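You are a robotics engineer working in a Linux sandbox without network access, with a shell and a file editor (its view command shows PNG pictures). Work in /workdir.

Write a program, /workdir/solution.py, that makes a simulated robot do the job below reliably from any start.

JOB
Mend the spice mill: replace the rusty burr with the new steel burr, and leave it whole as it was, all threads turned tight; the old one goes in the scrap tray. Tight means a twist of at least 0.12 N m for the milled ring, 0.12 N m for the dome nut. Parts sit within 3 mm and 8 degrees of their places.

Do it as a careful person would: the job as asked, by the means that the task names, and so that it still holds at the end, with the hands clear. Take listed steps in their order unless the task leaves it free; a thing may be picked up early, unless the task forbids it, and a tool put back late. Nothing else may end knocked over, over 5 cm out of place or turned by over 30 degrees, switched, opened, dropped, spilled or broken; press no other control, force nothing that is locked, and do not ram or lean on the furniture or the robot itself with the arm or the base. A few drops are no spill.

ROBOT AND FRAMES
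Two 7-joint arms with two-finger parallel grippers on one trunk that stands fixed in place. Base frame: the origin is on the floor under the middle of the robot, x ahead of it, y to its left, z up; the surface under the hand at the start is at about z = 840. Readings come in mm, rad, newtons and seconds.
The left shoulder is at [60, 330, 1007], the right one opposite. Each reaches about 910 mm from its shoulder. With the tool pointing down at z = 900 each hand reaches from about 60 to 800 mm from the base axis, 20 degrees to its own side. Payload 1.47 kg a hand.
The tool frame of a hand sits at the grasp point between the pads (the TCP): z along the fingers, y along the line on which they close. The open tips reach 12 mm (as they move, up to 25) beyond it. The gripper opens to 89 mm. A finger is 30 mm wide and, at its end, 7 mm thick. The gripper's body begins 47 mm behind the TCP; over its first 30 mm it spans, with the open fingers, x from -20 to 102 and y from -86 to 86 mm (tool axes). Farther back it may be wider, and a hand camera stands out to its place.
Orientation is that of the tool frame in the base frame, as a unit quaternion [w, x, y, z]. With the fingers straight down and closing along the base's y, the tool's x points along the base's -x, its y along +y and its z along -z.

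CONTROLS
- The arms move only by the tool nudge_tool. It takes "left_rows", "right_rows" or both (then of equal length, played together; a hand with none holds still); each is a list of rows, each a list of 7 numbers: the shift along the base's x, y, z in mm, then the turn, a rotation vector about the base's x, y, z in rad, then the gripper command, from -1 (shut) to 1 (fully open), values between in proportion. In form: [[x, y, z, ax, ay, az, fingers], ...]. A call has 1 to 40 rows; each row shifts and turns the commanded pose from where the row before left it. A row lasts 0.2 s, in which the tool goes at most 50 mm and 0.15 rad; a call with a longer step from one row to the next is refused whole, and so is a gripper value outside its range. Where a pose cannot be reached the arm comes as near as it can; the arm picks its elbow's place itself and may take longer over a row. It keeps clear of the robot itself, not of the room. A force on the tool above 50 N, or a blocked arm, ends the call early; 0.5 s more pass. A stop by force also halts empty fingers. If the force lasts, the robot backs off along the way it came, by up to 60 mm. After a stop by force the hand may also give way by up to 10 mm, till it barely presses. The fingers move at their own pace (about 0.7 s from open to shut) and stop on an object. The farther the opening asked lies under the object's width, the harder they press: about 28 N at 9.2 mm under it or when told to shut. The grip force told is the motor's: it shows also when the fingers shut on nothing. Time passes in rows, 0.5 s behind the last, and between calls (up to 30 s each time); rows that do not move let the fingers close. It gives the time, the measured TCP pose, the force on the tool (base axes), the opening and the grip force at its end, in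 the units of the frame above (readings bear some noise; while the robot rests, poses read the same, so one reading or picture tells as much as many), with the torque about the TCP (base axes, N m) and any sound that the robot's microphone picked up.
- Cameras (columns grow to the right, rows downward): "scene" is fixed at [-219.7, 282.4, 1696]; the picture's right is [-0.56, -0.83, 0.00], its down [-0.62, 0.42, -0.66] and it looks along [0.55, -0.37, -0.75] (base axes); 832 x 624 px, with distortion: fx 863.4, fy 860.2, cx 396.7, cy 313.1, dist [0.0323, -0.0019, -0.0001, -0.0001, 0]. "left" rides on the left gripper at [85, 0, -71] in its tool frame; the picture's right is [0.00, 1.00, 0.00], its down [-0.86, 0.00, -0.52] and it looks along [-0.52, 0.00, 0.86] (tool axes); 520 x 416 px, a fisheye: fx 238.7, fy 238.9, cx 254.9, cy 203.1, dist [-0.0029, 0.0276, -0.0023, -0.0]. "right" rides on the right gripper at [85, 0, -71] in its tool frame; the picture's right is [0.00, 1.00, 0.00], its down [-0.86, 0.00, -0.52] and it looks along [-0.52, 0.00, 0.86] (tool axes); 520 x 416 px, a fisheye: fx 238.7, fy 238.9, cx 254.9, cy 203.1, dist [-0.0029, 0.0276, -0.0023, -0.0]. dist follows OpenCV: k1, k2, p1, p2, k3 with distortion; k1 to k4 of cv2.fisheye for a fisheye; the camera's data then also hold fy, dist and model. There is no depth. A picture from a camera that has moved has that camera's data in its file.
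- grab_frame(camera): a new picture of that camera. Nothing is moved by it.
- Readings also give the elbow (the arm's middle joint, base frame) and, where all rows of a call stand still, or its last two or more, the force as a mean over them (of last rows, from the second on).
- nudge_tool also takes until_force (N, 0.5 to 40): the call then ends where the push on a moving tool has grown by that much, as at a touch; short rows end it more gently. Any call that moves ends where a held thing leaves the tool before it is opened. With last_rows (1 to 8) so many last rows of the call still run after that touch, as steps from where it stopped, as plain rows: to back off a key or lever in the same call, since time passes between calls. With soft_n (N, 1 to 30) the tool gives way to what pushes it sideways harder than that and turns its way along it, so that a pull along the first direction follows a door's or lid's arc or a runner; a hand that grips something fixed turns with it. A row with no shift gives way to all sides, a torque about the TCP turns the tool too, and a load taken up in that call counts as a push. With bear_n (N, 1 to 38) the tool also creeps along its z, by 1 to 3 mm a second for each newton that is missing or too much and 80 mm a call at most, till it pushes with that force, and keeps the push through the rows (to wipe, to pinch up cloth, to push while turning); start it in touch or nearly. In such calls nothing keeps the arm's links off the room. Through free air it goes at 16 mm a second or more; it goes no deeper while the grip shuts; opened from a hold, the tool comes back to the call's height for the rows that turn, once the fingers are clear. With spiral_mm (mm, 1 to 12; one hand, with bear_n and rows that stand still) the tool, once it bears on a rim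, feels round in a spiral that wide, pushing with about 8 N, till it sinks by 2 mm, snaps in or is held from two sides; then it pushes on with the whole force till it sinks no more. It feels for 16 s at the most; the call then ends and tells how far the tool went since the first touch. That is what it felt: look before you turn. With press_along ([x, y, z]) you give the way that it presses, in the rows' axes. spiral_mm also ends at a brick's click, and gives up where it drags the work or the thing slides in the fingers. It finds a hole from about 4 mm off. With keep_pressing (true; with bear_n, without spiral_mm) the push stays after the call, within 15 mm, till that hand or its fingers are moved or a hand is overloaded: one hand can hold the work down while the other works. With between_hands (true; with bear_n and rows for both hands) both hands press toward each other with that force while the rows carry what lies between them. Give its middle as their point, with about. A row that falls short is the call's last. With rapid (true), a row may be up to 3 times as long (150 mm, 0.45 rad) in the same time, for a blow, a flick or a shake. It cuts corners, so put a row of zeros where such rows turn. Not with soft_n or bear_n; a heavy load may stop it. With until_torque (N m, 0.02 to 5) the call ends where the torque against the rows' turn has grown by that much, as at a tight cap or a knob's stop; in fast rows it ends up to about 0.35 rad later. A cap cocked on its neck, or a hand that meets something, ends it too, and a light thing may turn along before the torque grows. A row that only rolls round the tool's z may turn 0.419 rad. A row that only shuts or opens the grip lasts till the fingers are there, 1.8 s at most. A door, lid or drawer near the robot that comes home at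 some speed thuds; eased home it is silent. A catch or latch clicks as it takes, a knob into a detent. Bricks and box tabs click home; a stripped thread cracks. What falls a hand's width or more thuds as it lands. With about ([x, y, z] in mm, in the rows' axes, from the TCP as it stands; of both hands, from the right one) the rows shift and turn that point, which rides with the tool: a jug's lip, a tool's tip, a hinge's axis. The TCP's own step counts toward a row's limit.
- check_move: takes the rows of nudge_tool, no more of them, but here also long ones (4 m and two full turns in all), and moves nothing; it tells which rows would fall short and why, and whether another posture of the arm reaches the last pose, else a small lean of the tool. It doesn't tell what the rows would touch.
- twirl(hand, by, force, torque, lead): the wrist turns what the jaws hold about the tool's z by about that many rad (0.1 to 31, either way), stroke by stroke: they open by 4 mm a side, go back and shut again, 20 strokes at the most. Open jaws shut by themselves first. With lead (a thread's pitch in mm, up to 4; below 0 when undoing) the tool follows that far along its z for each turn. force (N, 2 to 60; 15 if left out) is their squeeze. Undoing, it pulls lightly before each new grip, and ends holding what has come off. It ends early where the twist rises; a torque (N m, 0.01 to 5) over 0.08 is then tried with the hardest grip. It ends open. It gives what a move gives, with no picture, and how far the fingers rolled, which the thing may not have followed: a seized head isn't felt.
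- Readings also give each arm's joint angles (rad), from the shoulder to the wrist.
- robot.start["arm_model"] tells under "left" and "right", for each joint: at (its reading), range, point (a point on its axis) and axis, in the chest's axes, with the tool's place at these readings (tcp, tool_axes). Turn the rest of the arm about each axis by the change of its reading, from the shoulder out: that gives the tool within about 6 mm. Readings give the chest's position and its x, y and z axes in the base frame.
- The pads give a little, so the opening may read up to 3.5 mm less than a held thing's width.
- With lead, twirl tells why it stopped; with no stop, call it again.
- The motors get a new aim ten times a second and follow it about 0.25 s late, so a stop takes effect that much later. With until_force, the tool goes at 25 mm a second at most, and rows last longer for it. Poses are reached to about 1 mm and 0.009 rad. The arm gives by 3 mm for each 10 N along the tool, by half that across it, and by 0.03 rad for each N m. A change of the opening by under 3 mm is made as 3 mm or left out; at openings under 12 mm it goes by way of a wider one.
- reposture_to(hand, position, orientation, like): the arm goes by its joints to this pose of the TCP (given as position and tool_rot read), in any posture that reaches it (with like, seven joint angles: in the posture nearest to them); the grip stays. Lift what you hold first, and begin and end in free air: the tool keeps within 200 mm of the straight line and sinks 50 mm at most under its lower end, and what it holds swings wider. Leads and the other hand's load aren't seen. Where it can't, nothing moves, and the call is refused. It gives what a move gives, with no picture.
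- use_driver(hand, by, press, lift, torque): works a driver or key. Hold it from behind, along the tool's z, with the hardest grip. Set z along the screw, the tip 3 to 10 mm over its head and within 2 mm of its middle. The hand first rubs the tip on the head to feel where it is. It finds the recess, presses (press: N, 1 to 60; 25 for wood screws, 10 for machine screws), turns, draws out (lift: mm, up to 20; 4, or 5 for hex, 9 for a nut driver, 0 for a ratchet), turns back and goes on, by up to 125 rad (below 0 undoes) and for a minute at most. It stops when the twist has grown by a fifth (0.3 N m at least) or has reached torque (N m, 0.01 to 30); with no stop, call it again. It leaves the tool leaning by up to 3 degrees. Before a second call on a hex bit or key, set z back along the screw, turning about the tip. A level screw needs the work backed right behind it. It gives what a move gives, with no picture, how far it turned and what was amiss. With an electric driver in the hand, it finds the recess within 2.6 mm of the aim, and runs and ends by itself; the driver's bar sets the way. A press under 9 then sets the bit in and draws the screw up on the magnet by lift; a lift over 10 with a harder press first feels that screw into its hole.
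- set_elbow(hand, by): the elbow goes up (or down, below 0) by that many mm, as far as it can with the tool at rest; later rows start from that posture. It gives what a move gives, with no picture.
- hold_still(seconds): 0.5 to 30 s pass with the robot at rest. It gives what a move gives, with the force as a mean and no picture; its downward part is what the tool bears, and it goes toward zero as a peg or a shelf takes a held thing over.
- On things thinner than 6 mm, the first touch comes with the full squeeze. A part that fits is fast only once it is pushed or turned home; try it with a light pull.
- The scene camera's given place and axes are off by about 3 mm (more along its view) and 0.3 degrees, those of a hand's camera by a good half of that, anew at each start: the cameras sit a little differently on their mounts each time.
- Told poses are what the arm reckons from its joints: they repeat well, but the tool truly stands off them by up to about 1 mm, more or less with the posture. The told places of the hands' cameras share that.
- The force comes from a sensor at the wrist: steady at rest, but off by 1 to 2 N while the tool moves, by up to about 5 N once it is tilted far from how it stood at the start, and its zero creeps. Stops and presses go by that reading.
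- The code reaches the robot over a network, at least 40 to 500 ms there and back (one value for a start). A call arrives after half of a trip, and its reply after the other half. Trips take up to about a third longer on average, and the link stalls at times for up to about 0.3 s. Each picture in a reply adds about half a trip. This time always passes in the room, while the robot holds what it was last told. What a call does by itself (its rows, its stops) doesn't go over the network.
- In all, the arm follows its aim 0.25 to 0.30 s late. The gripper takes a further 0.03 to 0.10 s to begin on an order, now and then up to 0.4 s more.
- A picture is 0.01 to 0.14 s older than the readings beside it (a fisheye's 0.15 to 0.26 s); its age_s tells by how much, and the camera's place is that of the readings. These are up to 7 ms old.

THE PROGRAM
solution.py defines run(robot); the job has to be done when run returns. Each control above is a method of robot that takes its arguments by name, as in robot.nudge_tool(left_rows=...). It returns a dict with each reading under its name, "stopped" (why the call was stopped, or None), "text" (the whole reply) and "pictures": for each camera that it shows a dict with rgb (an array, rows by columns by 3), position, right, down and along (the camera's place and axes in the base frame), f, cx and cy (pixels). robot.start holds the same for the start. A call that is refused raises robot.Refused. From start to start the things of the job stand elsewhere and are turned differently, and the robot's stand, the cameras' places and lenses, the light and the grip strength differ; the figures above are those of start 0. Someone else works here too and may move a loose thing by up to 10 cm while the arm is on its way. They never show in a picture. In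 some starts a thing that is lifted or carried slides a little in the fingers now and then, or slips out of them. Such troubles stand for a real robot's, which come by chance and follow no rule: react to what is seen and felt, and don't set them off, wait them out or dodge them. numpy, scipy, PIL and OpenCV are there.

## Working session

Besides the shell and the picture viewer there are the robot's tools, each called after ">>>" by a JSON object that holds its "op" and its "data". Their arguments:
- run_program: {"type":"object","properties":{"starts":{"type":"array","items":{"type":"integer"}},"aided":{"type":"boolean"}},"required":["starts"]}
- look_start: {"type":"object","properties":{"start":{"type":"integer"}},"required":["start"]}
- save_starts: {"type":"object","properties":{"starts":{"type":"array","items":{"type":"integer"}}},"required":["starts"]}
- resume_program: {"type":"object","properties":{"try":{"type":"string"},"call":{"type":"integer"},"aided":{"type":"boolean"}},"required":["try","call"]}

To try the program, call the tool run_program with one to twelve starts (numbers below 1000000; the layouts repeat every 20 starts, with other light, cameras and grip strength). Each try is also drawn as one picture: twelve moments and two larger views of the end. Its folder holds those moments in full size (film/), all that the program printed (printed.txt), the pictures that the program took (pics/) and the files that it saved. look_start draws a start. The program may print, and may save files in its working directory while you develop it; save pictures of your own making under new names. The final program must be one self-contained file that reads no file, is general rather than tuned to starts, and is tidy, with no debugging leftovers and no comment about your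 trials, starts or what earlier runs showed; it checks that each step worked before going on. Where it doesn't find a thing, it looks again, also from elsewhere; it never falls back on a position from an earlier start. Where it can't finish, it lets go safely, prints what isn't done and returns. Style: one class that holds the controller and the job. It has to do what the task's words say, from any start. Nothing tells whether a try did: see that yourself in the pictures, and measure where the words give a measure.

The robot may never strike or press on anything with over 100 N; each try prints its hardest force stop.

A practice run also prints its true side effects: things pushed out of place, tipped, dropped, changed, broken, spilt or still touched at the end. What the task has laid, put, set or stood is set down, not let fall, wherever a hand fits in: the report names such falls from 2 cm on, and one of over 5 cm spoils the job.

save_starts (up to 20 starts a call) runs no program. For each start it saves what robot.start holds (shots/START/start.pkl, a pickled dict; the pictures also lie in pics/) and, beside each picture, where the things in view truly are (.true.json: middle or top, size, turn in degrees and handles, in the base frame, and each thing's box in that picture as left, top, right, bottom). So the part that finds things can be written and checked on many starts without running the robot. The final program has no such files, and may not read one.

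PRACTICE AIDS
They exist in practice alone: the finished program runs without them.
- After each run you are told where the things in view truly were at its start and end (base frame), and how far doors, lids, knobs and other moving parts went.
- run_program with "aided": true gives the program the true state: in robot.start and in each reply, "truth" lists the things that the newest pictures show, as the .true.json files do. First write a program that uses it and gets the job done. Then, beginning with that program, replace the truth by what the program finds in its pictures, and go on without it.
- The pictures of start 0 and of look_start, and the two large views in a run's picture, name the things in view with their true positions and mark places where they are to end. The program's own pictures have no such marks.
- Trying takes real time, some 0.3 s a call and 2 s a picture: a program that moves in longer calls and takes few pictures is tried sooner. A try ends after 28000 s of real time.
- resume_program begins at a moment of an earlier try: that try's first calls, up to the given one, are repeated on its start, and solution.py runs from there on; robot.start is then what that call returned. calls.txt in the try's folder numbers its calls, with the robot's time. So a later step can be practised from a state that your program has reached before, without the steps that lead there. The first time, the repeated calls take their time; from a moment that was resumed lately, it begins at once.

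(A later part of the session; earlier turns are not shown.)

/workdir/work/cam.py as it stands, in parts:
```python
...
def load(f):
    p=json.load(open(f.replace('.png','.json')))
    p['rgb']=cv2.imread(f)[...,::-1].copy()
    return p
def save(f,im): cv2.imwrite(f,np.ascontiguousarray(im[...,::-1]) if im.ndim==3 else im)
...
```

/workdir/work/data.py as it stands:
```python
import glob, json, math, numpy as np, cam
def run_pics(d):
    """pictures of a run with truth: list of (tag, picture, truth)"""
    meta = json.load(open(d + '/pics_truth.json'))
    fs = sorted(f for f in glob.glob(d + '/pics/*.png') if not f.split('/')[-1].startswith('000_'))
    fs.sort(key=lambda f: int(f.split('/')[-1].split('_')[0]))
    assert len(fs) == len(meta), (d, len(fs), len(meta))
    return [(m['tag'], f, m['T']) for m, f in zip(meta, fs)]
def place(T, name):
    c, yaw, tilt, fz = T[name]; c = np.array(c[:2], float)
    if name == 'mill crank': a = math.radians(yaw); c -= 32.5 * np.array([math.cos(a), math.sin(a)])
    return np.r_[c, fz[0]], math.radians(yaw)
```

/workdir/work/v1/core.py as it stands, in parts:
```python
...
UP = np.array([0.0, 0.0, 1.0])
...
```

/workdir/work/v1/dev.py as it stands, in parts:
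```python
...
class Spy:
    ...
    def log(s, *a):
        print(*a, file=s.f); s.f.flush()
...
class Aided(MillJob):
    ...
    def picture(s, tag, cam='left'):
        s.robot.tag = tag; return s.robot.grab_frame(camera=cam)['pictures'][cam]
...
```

View /workdir/work/o.png

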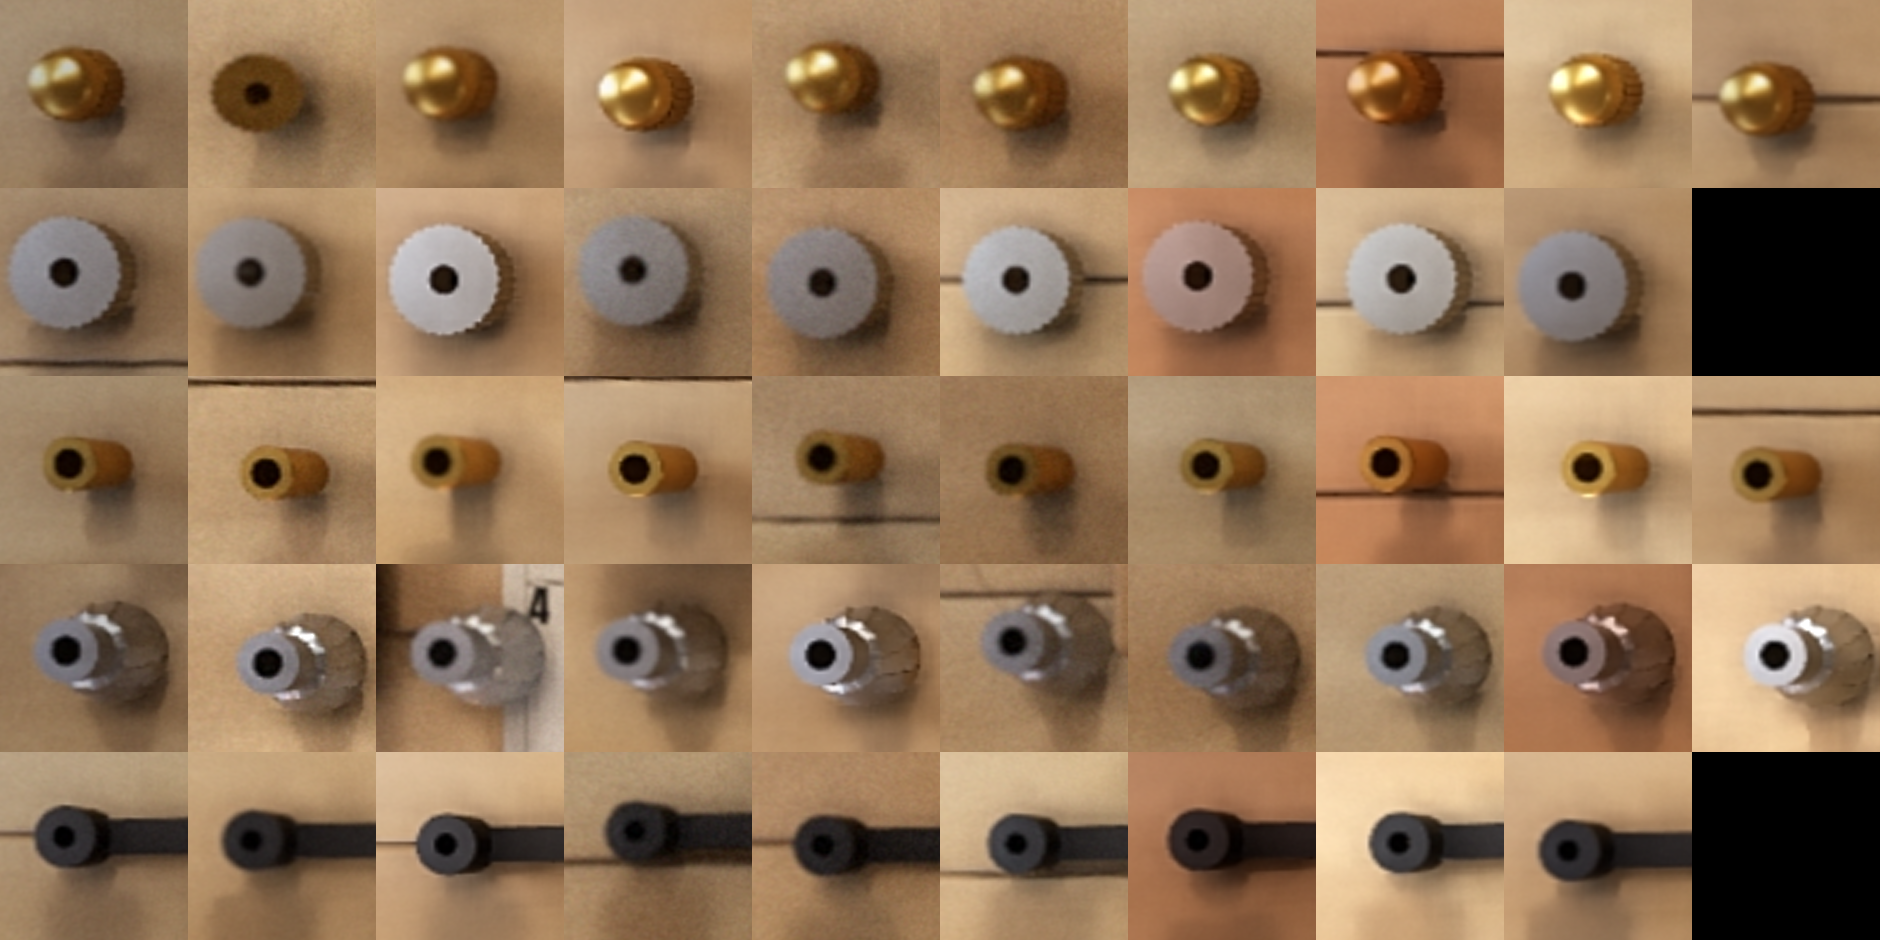

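```bash
cd /workdir/work; cat > vis.py <<'E'
import math, cv2, numpy as np
from scipy.spatial.transform import Rotation
TABLE=840.; UP=np.array([0,0,1.])
def circle(radius, z, x=0.0):
    a = np.linspace(0, math.tau, 40, endpoint=False)
    return np.c_[x + radius * np.cos(a), radius * np.sin(a), np.full(len(a), z)]
def lathe(*profile, x=0.0):
    return np.vstack([circle(r, z, x) for r, z in profile])
def bar(x0, x1, half, *heights):
    return np.array([(x, y, z) for x in (x0, x1) for y in (-half, half) for z in heights], float)
# bodies, upper faces, lower faces, reference height
SH = {
 'dome nut': ([lathe((11,0),(11,9)), lathe((10.3,9),(10,13),(8.3,16.5),(4.5,18.7))], [], [circle(11,0),circle(3,0)], 12),
 'milled ring': ([lathe((16,0),(16,10))], [circle(15.7,10), circle(4,10)], [circle(15.7,0), circle(4,0)], 10),
 'brass spacer': ([lathe((8,0),(8,21.5))], [circle(8,21.5), circle(4.4,21.5)], [circle(8,0), circle(4.4,0)], 21.5),
 'new steel burr': ([lathe((17,0),(16.5,5),(12,18)), lathe((9,18),(9,29))], [circle(9,29), circle(4.4,29)], [circle(17,0), circle(4.4,0)], 29),
 'mill crank': ([lathe((9,0),(9,12)), bar(0,66,6,0,4), lathe((5,4),(5,12),(10.5,24),(10.5,29),(7,33),x=61)], [circle(9,12), circle(3.3,12)], [], 12),
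 'mill hopper': ([lathe((44,0),(44,4)), lathe((26,20),(40,62),(40,66))], [circle(40,66), circle(37.5,66), bar(-41,41,6,66), circle(10,66), circle(4.4,66)], [circle(44,0), circle(20,0)], 66),
 'plate': ([lathe((46,65),(46,70))], [circle(23,71), circle(19,71)], [], 70),
}
SH['rusty burr']=SH['new steel burr']
def project(picture, points):
    offset = points - np.asarray(picture["position"])
    x, y, z = (offset @ np.asarray(picture[k]) for k in ("right", "down", "along"))
    aside = np.maximum(np.hypot(x, y), 1e-9)
    angle = np.arctan2(aside, z)
    bent = angle * np.polyval([*picture["dist"][3::-1], 1], angle ** 2) / aside
    return (picture["cx"] + picture["f"] * x * bent).astype(np.float32), (picture["cy"] + picture["fy"] * y * bent).astype(np.float32)
def plan_view(picture, middle, half, scale):
    steps = np.arange(-half, half + 1) / scale
    x, y = np.meshgrid(middle[0] + steps, middle[1] + steps)
    u, v = project(picture, np.dstack([x, y, np.full_like(x, middle[2])]))
    return cv2.remap(picture["rgb"].astype(np.float32), u, v, cv2.INTER_CUBIC, borderMode=cv2.BORDER_REPLICATE)
SOFT=0.03; SIG=1.0; CH=2.0
def edges(image, soft):
    image = cv2.GaussianBlur(image, (0, 0), SIG)
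    gx, gy = (np.atleast_3d(cv2.Scharr(image, cv2.CV_32F, *d, scale=1 / 32)) for d in ((1, 0), (0, 1)))
    field = np.dstack([(gx * gx - gy * gy).sum(2), (2 * gx * gy).sum(2)])
    return field / ((gx * gx + gy * gy).sum(2, keepdims=True) + soft ** 2)
def tones(rgb):
    logs = np.log(np.maximum(rgb, 0) + 25)
    mean = logs.mean(2, keepdims=True)
    return mean + CH * (logs - mean)
def sketch(shape, foot, rot, eye, middle, half, scale):
    bodies, upper, lower, _ = shape
    canvas = np.zeros((2 * half + 1,) * 2, np.uint8)
    facing = rot.apply(UP) @ (eye - foot) / np.linalg.norm(eye - foot)
    faces = upper if facing > 0.25 else lower if facing < -0.25 else []
    for piece, shade in [(b, 100) for b in bodies] + [(f, 200 - 100 * (i % 2)) for i, f in enumerate(faces)]:
        rays = rot.apply(piece) + foot - eye
        flat = eye[:2] + rays[:, :2] * (middle[2] - eye[2]) / rays[:, 2:]
        corners = np.round(((flat - middle[:2]) * scale + half) * 16).astype(np.int32)
        cv2.fillConvexPoly(canvas, cv2.convexHull(corners), shade, cv2.LINE_AA, 4)
    return canvas.astype(np.float32) / 100
def match(picture, shape, foot, rots, reach, dbg=False):
    eye = np.asarray(picture["position"], float)
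    middle = foot + shape[3] * UP
    scale = min(3.0, 2 * picture["f"] / np.linalg.norm(eye - middle))
    size = max(np.abs(b[:, :2]).max() for b in shape[0]) + 0.7 * max(b[:, 2].max() - b[:, 2].min() for b in [np.vstack(shape[0])]) + 6
    half, slack = round(size * scale), math.ceil(reach * scale)
    view = plan_view(picture, middle, half + slack, scale)
    seen = edges(tones(view), SOFT)
    best = None
    for rot in rots:
        sk = sketch(shape, foot, rot, eye, middle, half, scale)
        drawn = edges(sk, 0.15)
        scores = cv2.matchTemplate(seen, drawn, cv2.TM_CCORR) / np.linalg.norm(drawn, axis=2).sum()
        row, col = np.unravel_index(scores[1:-1, 1:-1].argmax(), (2 * slack - 1,) * 2)
        near = scores[row:row + 3, col:col + 3]
        if best is None or near[1, 1] > best[0]:
            fine = [(a - c) / min(2 * (a - 2 * b + c), -1e-6) for a, b, c in (near[1], near[:, 1])]
            best = near[1, 1], foot + np.r_[(np.array([col, row]) + 1 - slack + np.clip(fine, -1, 1)) / scale, 0], rot, sk
    if dbg:
        v=np.clip(view[slack:-slack,slack:-slack],0,255).astype(np.uint8); v=cv2.resize(v,None,fx=2,fy=2,interpolation=cv2.INTER_CUBIC)
        e=cv2.Canny(cv2.resize((best[3]*100).astype(np.uint8),None,fx=2,fy=2,interpolation=cv2.INTER_CUBIC),40,80)>0; v[e]=(0,255,255)
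        return v
    return best[:3]
def Rz(a): return Rotation.from_euler('z',a)
def refine(p,shape,foot,yaw=None,reach=7):
    rots=[Rz(0)] if yaw is None else [Rz(yaw+math.radians(d)) for d in range(-6,7,2)]
    s,f,r=match(p,shape,foot,rots,reach)
    if yaw is not None:
        y=r.as_rotvec()[2]; rots=[Rz(y+math.radians(d)) for d in np.arange(-1.5,1.6,.5)]
    return match(p,shape,f,rots,2)
E
cat > t1.py <<'E'
import data,cam,glob,numpy as np,cv2,vis,math,sys,time
from collections import defaultdict
res=defaultdict(list); ims=defaultdict(list)
t0=time.time()
for d in sorted(glob.glob('../runs/017_start*')):
    P=data.run_pics(d); pts=[]
    for tag,f,T in P:
        if tag.startswith('calib'):
            p=cam.load(f); c,_=data.place(T,'dome nut'); s,x,_=vis.refine(p,vis.SH['dome nut'],c)
            r=np.array(p['right'])[:2]; pts.append((x[:2],r,s)); 
            if len(pts)==3: ims['cal'].append(vis.match(p,vis.SH['dome nut'],x,[vis.Rz(0)],1,True))
    A=np.vstack([np.c_[np.eye(2),np.array([r,[-r[1],r[0]]]).T] for x,r,s in pts]); b=np.hstack([x for x,r,s in pts])
    sol=np.linalg.lstsq(A,b,rcond=None)[0]; 
    ax=[l for l in open(d+'/log.txt') if 'DONE' in l]
    felt=np.array(ax[min(2,len(ax)-1)].split('axis [')[1].split(']')[0].split(),float) if ax else c[:2]
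    if '-v' in sys.argv: print(d[-7:],'axis-felt',(sol[:2]-felt).round(2),'felt-true',(felt-c[:2]).round(2),'shift',sol[2:].round(2),'res',np.abs(A@sol-b).max().round(2),[round(float(s),2) for _,_,s in pts])
    for tag,f,T in P:
        w=tag.split(' '); name=' '.join(w[1:-1])
        jobs=[]
        if w[0]=='look' and w[-1]=='table': jobs=[(name,name)]
        if w[0]=='look' and w[-1]=='mill': jobs=[('plate','plate')] if name in('brass spacer','rusty burr') else [('mill hopper','hop@mill')]
        if tag=='calib1': jobs=[('mill crank','crank@mill')]
        for name,key in jobs:
            p=cam.load(f); r=np.array(p['right'])[:2]
            p['position']=np.array(p['position'])-np.r_[sol[2]*r+sol[3]*np.array([-r[1],r[0]]),0]
            c,yaw=data.place(T,name if name!='plate' else 'spice mill base')
            if name!='plate' and T[name][2]>20: continue
            keyed=name in('mill crank','mill hopper')
            s,x,R=vis.refine(p,vis.SH[name],c,yaw if keyed else None)
            res[key].append([s,*(x-c)[:2],math.degrees(R.as_rotvec()[2]-yaw) if keyed else 0])
            ims[key].append(vis.match(p,vis.SH[name],x,[R],1,True))
for k,v in res.items():
    v=np.array(v); print('%-15s n%2d score min %.2f mean %.2f  err mean'%(k,len(v),v[:,0].min(),v[:,0].mean()),v[:,1:].mean(0).round(2),'sd',v[:,1:].std(0).round(2),'max',np.abs(v[:,1:]).max(0).round(2))
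print(time.time()-t0)
cam.save('o.png',np.vstack([np.hstack([cv2.resize(v[i],(380,380)) for v in list(ims.values())[j:j+5]]) for j,i in ((0,0),(0,3),(5,0),(5,3))]))
E
python3 t1.py -v
```

```text
_start0 axis-felt [ 0.63 -0.1 ] felt-true [ 0.12 -0.06] shift [-1.68 -1.03] res 0.17 [0.83, 0.82, 0.74]
start10 axis-felt [-0.89 -0.83] felt-true [-0.24 -0.24] shift [0.11 1.78] res 0.66 [0.79, 0.79, 0.71]
start16 axis-felt [ 0.93 -0.04] felt-true [0. 0.] shift [-0.89 -0.55] res 0.34 [0.83, 0.8, 0.74]
start17 axis-felt [-0.44  0.34] felt-true [ 0.12 -0.09] shift [-2.1 -0.8] res 0.08 [0.86, 0.81, 0.73]
start18 axis-felt [1.06 0.24] felt-true [-0.05  0.5 ] shift [-1.72 -0.78] res 0.29 [0.83, 0.85, 0.73]
_start2 axis-felt [-0.57  0.31] felt-true [0.02 0.42] shift [-1.85  0.71] res 0.23 [0.85, 0.8, 0.76]
start21 axis-felt [ 1.3  -0.09] felt-true [0.8 0.6] shift [-2.39  0.5 ] res 0.3 [0.81, 0.82, 0.7]
_start3 axis-felt [0.03 0.84] felt-true [0.02 0.31] shift [-0.42  0.78] res 0.19 [0.82, 0.81, 0.72]
_start4 axis-felt [0.68 0.08] felt-true [0.11 0.31] shift [-0.39  2.14] res 0.04 [0.8, 0.8, 0.75]
_start6 axis-felt [ 0.31 -1.22] felt-true [0.09 0.59] shift [-1.83 -0.58] res 0.16 [0.82, 0.82, 0.75]
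_start8 axis-felt [-0.56 -1.5 ] felt-true [-0.08 -0.13] shift [-1.46  2.31] res 0.46 [0.84, 0.86, 0.77]
_start9 axis-felt [-0.65  0.02] felt-true [0.12 0.16] shift [-0.01 -0.95] res 0.06 [0.82, 0.84, 0.75]
crank@mill      n12 score min 0.39 mean 0.42  err mean [-0.12 -1.05  0.21] sd [0.79 0.79 0.32] max [1.51 2.18 1.  ]
hop@mill        n45 score min 0.64 mean 0.72  err mean [-0.1  -4.84  0.27] sd [0.94 0.91 0.49] max [2.11 6.92 1.5 ]
plate           n22 score min 0.74 mean 0.78  err mean [0.31 1.27 0.  ] sd [0.95 0.95 0.  ] max [2.59 2.95 0.  ]
new steel burr  n11 score min 0.59 mean 0.67  err mean [0.16 0.28 0.  ] sd [0.94 0.75 0.  ] max [2.33 1.68 0.  ]
brass spacer    n10 score min 0.69 mean 0.76  err mean [0.05 0.21 0.  ] sd [0.9  0.84 0.  ] max [1.45 1.95 0.  ]
mill hopper     n11 score min 0.68 mean 0.73  err mean [-0.28 -5.62  0.  ] sd [0.88 0.86 0.3 ] max [1.66 7.42 0.5 ]
milled ring     n 9 score min 0.60 mean 0.73  err mean [0.23 0.51 0.  ] sd [0.86 1.06 0.  ] max [1.41 1.89 0.  ]
mill crank      n 9 score min 0.64 mean 0.72  err mean [ 0.06 -0.09 -0.33] sd [0.99 0.68 0.67] max [1.98 1.67 2.  ]
dome nut        n 9 score min 0.69 mean 0.74  err mean [0.4  0.29 0.  ] sd [1.3  0.59 0.  ] max [2.62 1.09 0.  ]
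33.1944854259491
```

View /workdir/work/o.png

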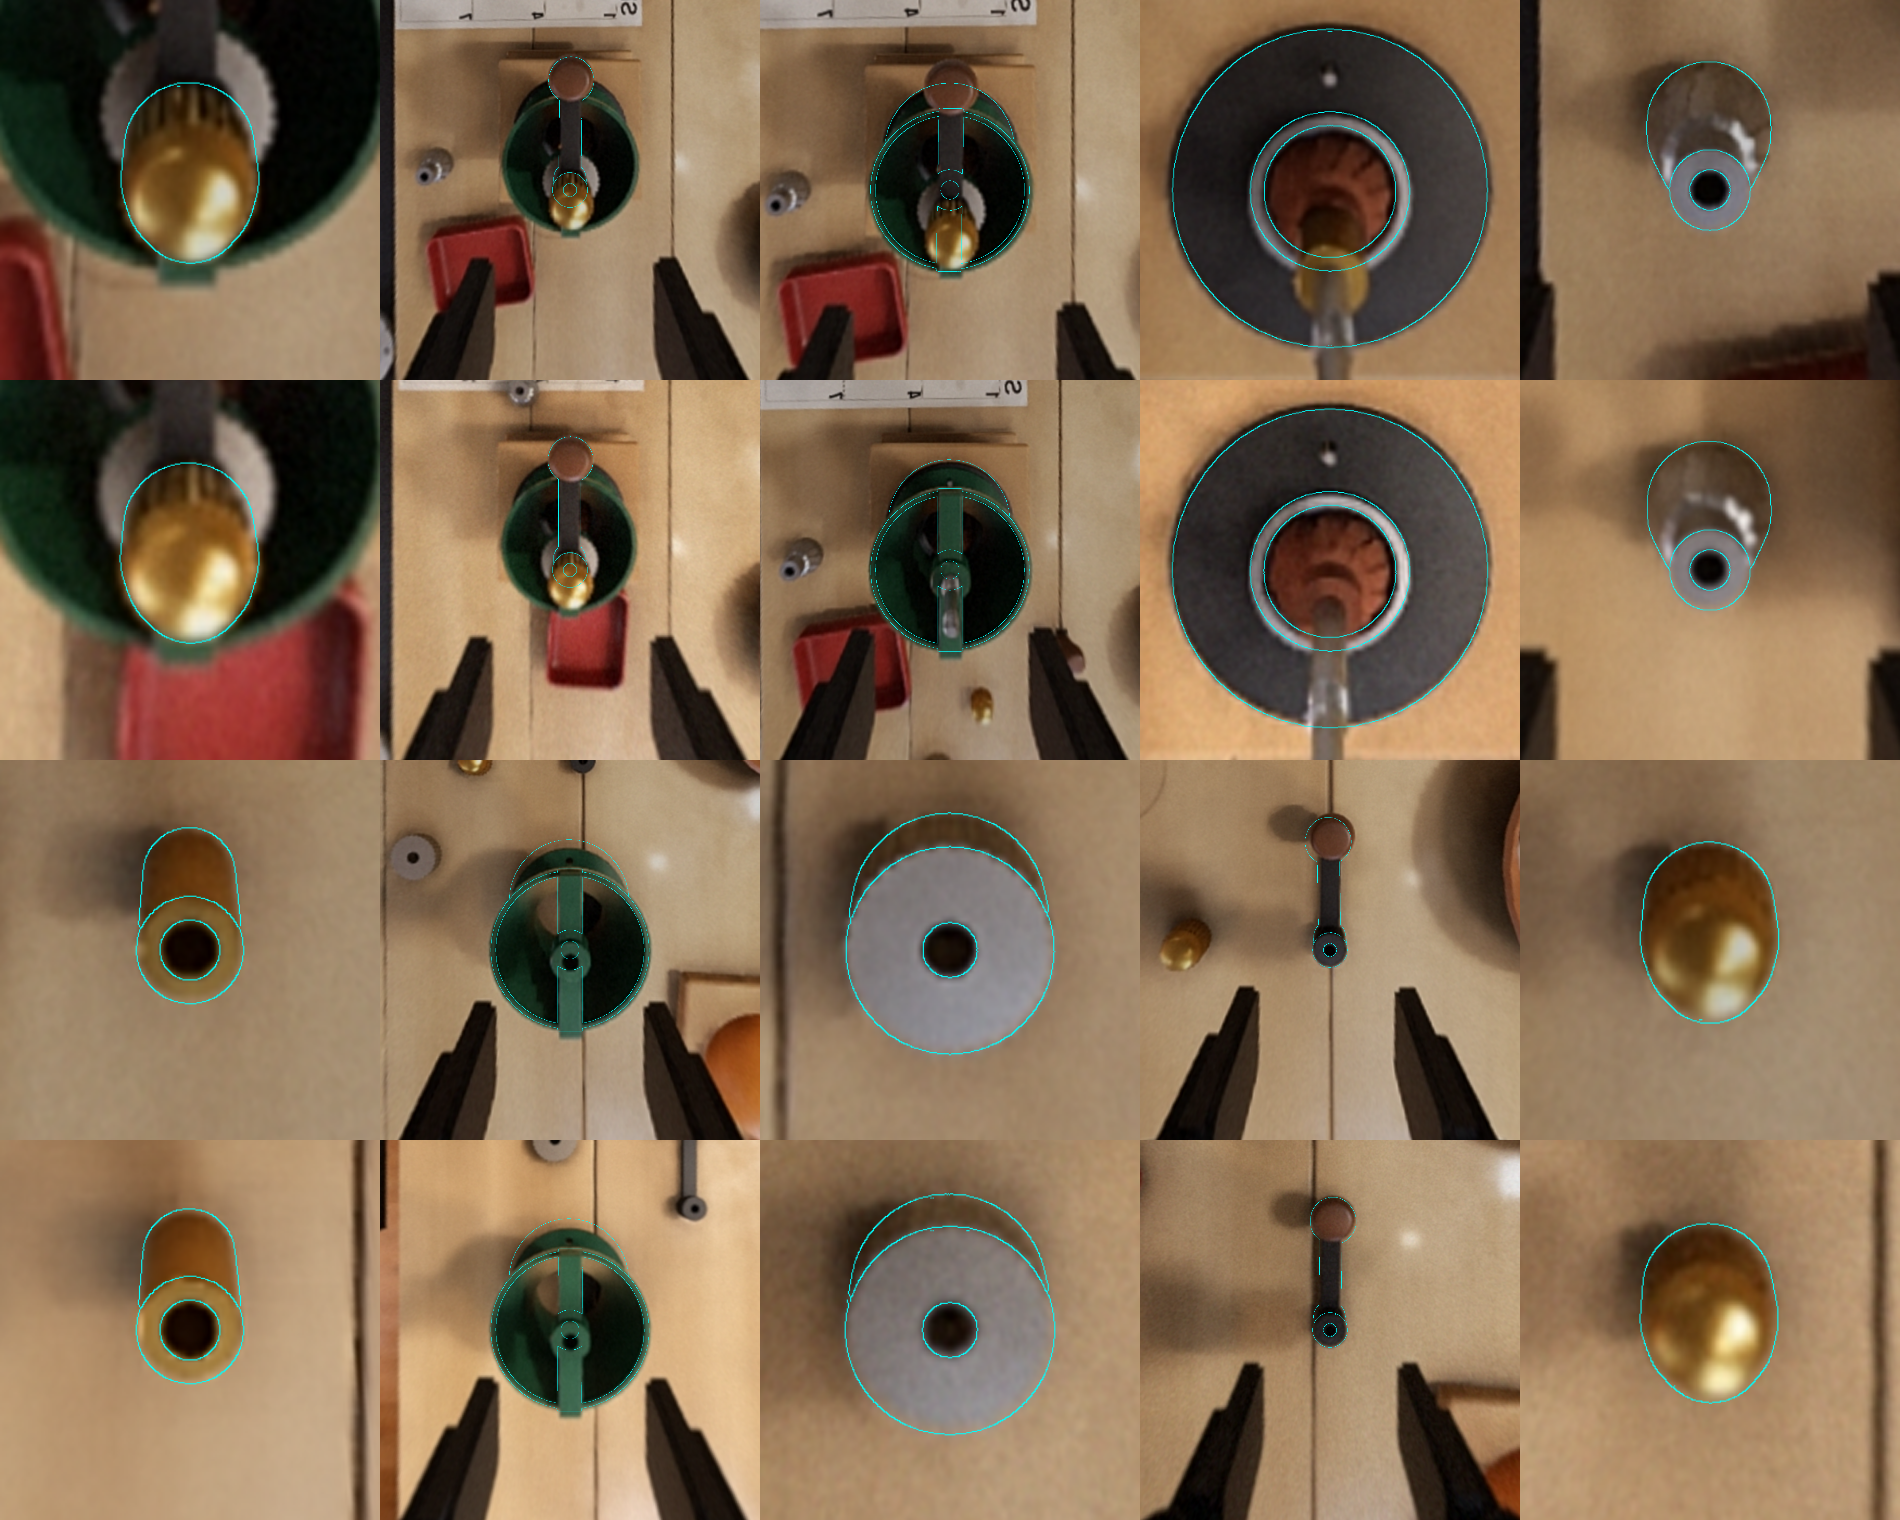

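```bash
cd /workdir/work; ls; cat v1/core.py
```

```text
base.py
cam.py
data.py
m0.png
m1.png
m2.png
m3.png
m4.png
mont.py
o.png
o1.png
o2.png
short.sh
t1.py
v1
vis.py
import math
from collections import namedtuple

import cv2
import numpy as np
from scipy.spatial.transform import Rotation

TABLE = 840.0
SPINDLE_TOP = TABLE + 167.0
FULL_OPENING = 88.8
STROKES = 13
QUARTER = math.pi / 2
DOWN = Rotation.from_quat([0, 1, 0, 0])
UP = np.array([0.0, 0.0, 1.0])

# seat: height of the foot over the table in the whole mill; hold: the foot in tool axes when gripped
Part = namedtuple("Part", "name width radius height seat hold lean pitch turns")
LEAN = math.radians(30)
NUT = Part("dome nut", 22, 11, 19, 158, (0, 0, 27.0), 0.0, 1.0, 6.0)
CRANK = Part("mill crank", 18, 9, 12, 146, (0, 0, 26.8), 0.0, 0, 0)
RING = Part("milled ring", 32, 16, 10, 136, (0, 0, 26.5), 0.0, 1.25, 6.0)
HOPPER = Part("mill hopper", 20, 44, 66, 70, (0, 0, 77.5), 0.0, 0, 0)
SPACER = Part("brass spacer", 16, 8, 21.5, 99, (0, 0, 33.0), 0.0, 0, 0)
OLD_BURR = Part("rusty burr", 18, 17, 29, 70, (-18.75, 0, 44.5), LEAN, 0, 0)
NEW_BURR = OLD_BURR._replace(name="new steel burr")


class MillJob:
    def __init__(self, robot):
        self.robot = robot
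        self.state = dict(robot.start)
        self.opening = self.state["left_width"]
        self.held = None
        self.foot = None
        self.places = {}
        self.turns = {}
        self.on_mill = [OLD_BURR, SPACER, HOPPER, RING, CRANK, NUT]
        self.felt = []
        self.take_measured_pose()

    # ------------------------------------------------------------ the arm
    @staticmethod
    def orientation(yaw, lean):
        return Rotation.from_euler("z", yaw) * DOWN * Rotation.from_euler("y", lean)

    def measured(self):
        w, x, y, z = self.state["left_tool_rot"]
        return np.array(self.state["left_position"], float), Rotation.from_quat([x, y, z, w])

    def wrist(self):
        return self.state["left_joint angles"][6]

    def force(self):
        return np.array(self.state.get("left_mean force", self.state["left_force"]), float)

    def take_measured_pose(self):
        self.aim, self.aim_rot = self.measured()
        ahead, across, _ = self.aim_rot.as_matrix().T
        yaw = math.atan2(-across[0], across[1])
        self.yaw = yaw + math.tau * round((self.wrist() + 3.0 - yaw) / math.tau)
        self.lean = math.asin(ahead[2])

    def play(self, poses, **options):
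        """Run rows through (position, yaw, lean, opening) poses; return why they stopped, if they did."""
        for first in range(0, len(poses), 40):
            rows = []
            for position, yaw, lean, opening in poses[first:first + 40]:
                rot = self.orientation(yaw, lean)
                turn = (rot * self.aim_rot.inv()).as_rotvec()
                fingers = min(1.0, 2 * opening / FULL_OPENING - 1)
                rows.append([float(v) for v in (*np.round(position - self.aim, 6), *np.round(turn, 8), fingers)])
                self.aim, self.aim_rot = np.array(position, float), rot
                self.yaw, self.lean, self.opening = yaw, lean, opening
            reply = self.robot.nudge_tool(left_rows=rows, **options)
            self.state.pop("left_mean force", None)
            self.state.update(reply)
            stopped = reply["stopped"]
            if stopped or "bear_n" in options:
                self.take_measured_pose()
            if self.held and self.opening < self.held.width and self.state["left_width"] < self.held.width - 5:
                raise InterruptedError(f"the {self.held.name} slipped out")
            if stopped:
                return stopped
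        return None

    def path(self, position=None, yaw=None, lean=None, opening=None, step=40.0, turn=0.3, rest=0, start=None):
        """Poses along a straight line from the commanded pose (or from start)."""
        start = start or (self.aim, self.yaw, self.lean, self.opening)
        end = [a if b is None else b for a, b in zip(start, (position, yaw, lean, opening))]
        shift = np.asarray(end[0], float) - start[0]
        swing, tip = end[1] - start[1], end[2] - start[2]
        if max(abs(start[2]), abs(end[2])) > 0.03 or np.linalg.norm(shift) * turn > 0.5 * abs(swing):
            turn = min(turn, 0.135)
        count = max(1, math.ceil(max(np.linalg.norm(shift) / step, math.hypot(swing, tip) / turn)))
        shares = [i / count for i in range(1, count + 1)] + [1.0] * rest
        return [(start[0] + s * shift, start[1] + s * swing, start[2] + s * tip, end[3]) for s in shares]

    def move(self, position=None, yaw=None, lean=None, opening=None, step=40.0, turn=0.3, rest=0, **options):
        return self.play(self.path(position, yaw, lean, opening, step, turn, rest), **options)

    def glide(self, position=None, yaw=None, lean=None, opening=None, step=40.0):
        """A move through free air that has to arrive."""
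        stopped = self.move(position, yaw, lean, opening, step)
        if stopped or np.linalg.norm(self.measured()[0] - self.aim) > 6:
            raise RuntimeError(f"the arm did not get to {self.aim.round()}")

    def travel(self, position, yaw, lean, height, opening=None):
        """Up to the given height, across, and down to the position."""
        height = max(height, position[2])
        if self.aim[2] < height - 1:
            self.glide(np.r_[self.aim[:2], height], step=30)
        self.glide(np.r_[position[:2], height], yaw, lean, opening)
        if position[2] < height - 1:
            self.glide(position)

    def point(self, in_tool):
        position, rot = self.measured()
        return position + rot.apply(in_tool)

    def tcp_for(self, in_tool, place, yaw, lean):
        return np.asarray(place, float) - self.orientation(yaw, lean).apply(in_tool)

    def centre(self, in_tool, xy):
        """Correct the aim until a point that rides with the tool stands over xy."""
        for _ in range(2):
            error = np.asarray(xy) - self.point(in_tool)[:2]
            if np.linalg.norm(error) < 0.55:
                break
            self.move(self.aim + np.r_[error * (1 - 0.4 / np.linalg.norm(error)), 0])

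    def shut_on(self, part):
        self.move(opening=0, rest=1)
        return abs(self.state["left_width"] - part.width + 0.5) < 3

    def release(self, part):
        self.held = None
        self.move(opening=part.width + 12, rest=1)

    # ------------------------------------------------------------ the spindle's axis, by feel
    def feel_axis(self):
        """A grip on a part that sits on the spindle tells where the axis is along the closing line."""
        position, rot = self.measured()
        across = rot.apply([0, 1, 0])[:2]
        self.felt.append((across, across @ position[:2]))
        lines = np.array([a for a, _ in self.felt])
        gaps = np.array([b for _, b in self.felt]) - lines @ self.axis_seen
        self.axis = self.axis_seen + np.linalg.solve(lines.T @ lines + 0.3 * np.eye(2), lines.T @ gaps)

    # ------------------------------------------------------------ threads
    def on_thread(self, part, idle):
        """Pull lightly: a part on its thread holds the hand back."""
        low = self.aim.copy()
        self.move(low + 2.5 * UP, rest=3)
        holds = self.force()[2] - idle < -1.7
        if holds:
            self.move(low)
        return holds

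    def regrip(self, part, swing):
        """Let go of a part on the thread, roll the wrist back and grip it again; return the force with no load."""
        self.held = None
        loose = self.path(opening=part.width + 10, rest=1)
        self.play(loose + self.path(np.r_[self.axis, self.aim[2]], self.yaw + swing, turn=0.4, rest=3, start=loose[-1]))
        idle, self.idle_twist = self.force()[2], self.state["left_torque"][2]
        if not self.shut_on(part):
            raise RuntimeError(f"lost hold of the {part.name}")
        self.held = part
        self.feel_axis()
        return idle

    def stroke(self, part, swing, turn, **options):
        """Turn the held part along its thread; return the angle made and why it stopped."""
        before = self.yaw
        stopped = self.move(np.r_[self.axis, self.aim[2] + part.pitch * swing / math.tau], before + swing, turn=turn, rest=2, **options)
        return abs(self.yaw - before), stopped

    def unscrew(self, part):
        for _ in range(STROKES):
            idle = self.regrip(part, -2.2 - self.wrist())
            self.stroke(part, 2.2 - self.wrist(), 0.4)
            self.feel_axis()
            if not self.on_thread(part, idle):
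                return
        raise RuntimeError(f"the {part.name} does not come off")

    def screw_on(self, part, idle):
        """Start the thread and turn it tight; return False, with the part still held, if it does not take."""
        self.move(self.aim - 1.2 * UP, rest=2)
        turned, _ = self.stroke(part, -2.2 - self.wrist(), 0.2, until_torque=0.1)
        if not self.on_thread(part, idle):
            return False
        self.move(self.aim + 1.0 * UP)
        for _ in range(STROKES):
            self.regrip(part, 2.2 - self.wrist())
            near_seat = turned > (part.turns - 1.2) * math.tau
            angle, stopped = self.stroke(part, -2.2 - self.wrist(), 0.15 if near_seat else 0.4, until_torque=0.08)
            turned += angle
            if stopped and self.tighten():
                self.turned = turned
                return True
        raise RuntimeError(f"the {part.name} does not get tight")

    def tighten(self):
        """Turn on in small steps until the twist that the wrist feels at rest is well over the one asked for."""
        twists = []
        for _ in range(10):
            self.move(yaw=self.yaw - 0.08)
            twists.append(self.state["left_torque"][2] - self.idle_twist)
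            if twists[-1] > 0.22 or sum(t > 0.155 for t in twists) >= 2:
                return True
            if len(twists) > 3 and max(twists) < 0.05:
                break
        return max(twists) > 0.145

    # ------------------------------------------------------------ taking and putting
    def clear_height(self, part=None):
        """The TCP height at which the fingers, or the part they hold, pass over the mill."""
        top = TABLE + 179 if CRANK in self.on_mill else SPINDLE_TOP
        return top + 12 + (max(27, -self.orientation(0, part.lean).apply(part.hold)[2]) if part else 27)

    def grip_yaw(self, part, place):
        return QUARTER

    def take(self, part):
        mounted = part in self.on_mill
        for _ in range(4):
            place = self.look_at(part)
            yaw = self.grip_yaw(part, place)
            goal = self.tcp_for(part.hold, place, yaw, part.lean)
            over = goal + UP * ((SPINDLE_TOP - place[2] if mounted and part.lean else part.height if part is not HOPPER else 14) + 6)
            self.glide(over, yaw, part.lean, part.width + 14)
            self.centre(part.hold, place[:2])
            stopped = self.move(self.aim + (goal[2] - over[2]) * UP, step=5, until_force=6)
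            if not stopped:
                self.centre(part.hold, place[:2])
                position, rot = self.measured()
                if self.shut_on(part):
                    self.held = part
                    break
            self.move(self.aim + (over[2] - self.aim[2]) * UP, opening=part.width + 14, step=15)
        else:
            raise RuntimeError(f"could not get hold of the {part.name}")
        position, rot = self.measured()
        self.foot = rot.inv().apply(place - position) * [1, 0, 1]
        if mounted:
            self.feel_axis()
            if part.pitch:
                self.unscrew(part)
            rise = SPINDLE_TOP + 6 - self.point(self.foot)[2]
            if self.move(self.aim + rise * UP, step=5, until_force=10):
                raise RuntimeError(f"the {part.name} sticks on the spindle")
            self.on_mill.remove(part)
        else:
            self.glide(self.aim + 20 * UP, step=8)

    def set_down(self, part, place):
        yaw = self.grip_yaw(part, place)
        self.places[part] = np.array(place)
        self.travel(self.tcp_for(self.foot, place + 10 * UP, yaw, part.lean), yaw, part.lean, self.clear_height(part))
        self.note("above", part, 0)
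        if not self.move(self.aim - 16 * UP, step=2, until_force=3):
            raise RuntimeError(f"felt nothing under the {part.name}")
        self.places[part] = np.r_[self.point(self.foot)[:2], place[2]]
        self.release(part)
        self.glide(self.aim + 40 * UP, step=20)

    def fit(self, part):
        yaw = self.grip_yaw(part, self.axis)
        tcp = self.tcp_for(self.foot, np.r_[self.axis, SPINDLE_TOP + 8], yaw, part.lean)
        self.travel(tcp, yaw, part.lean, self.clear_height(part))
        if part.pitch:
            self.glide(yaw=self.yaw + 2.2 - self.wrist())
        self.move(rest=3)
        self.note("over", part, 0)
        idle = self.force()[2]
        goal = TABLE + part.seat + part.pitch * part.turns
        for attempt in range(6):
            if attempt == 0:
                self.centre(self.foot, self.axis)
            stopped = self.move(self.aim + (goal - 5 - self.point(self.foot)[2]) * UP, step=2.5, until_force=3.5)
            left = self.point(self.foot)[2] - goal
            self.note("in", part, left)
            if left > (1.5 if part is NUT else 4):
                self.move(rest=3, bear_n=6, spiral_mm=2.5, press_along=[0, 0, -1])
                self.note("spiral", part, self.point(self.foot)[2] - goal)
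                continue
            if not part.pitch or self.screw_on(part, idle):
                break
            self.glide(self.aim + 5 * UP, self.yaw + 2.2 - self.wrist())
            self.centre(self.foot, self.axis)
        else:
            raise RuntimeError(f"the {part.name} does not go on")
        self.release(part)
        self.on_mill.append(part)
        self.glide(np.r_[self.aim[:2], self.clear_height() + 10], step=15)

    def carry(self, part, put):
        for _ in range(4):
            try:
                self.take(part)
                put(part)
                return
            except InterruptedError as trouble:
                print(trouble)
                self.held = None
                self.after_slip(part)
        raise RuntimeError(f"the {part.name} keeps slipping")

    def run(self):
        self.survey()
        for part in (NUT, CRANK, RING, HOPPER, SPACER):
            self.carry(part, lambda p: self.set_down(p, self.parking(p)))
        self.carry(OLD_BURR, lambda p: self.set_down(p, self.tray_floor()))
        for part in (NEW_BURR, SPACER, HOPPER, RING, CRANK, NUT):
            self.carry(part, self.fit)
        self.glide(np.r_[self.aim[:2], 1150])
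```

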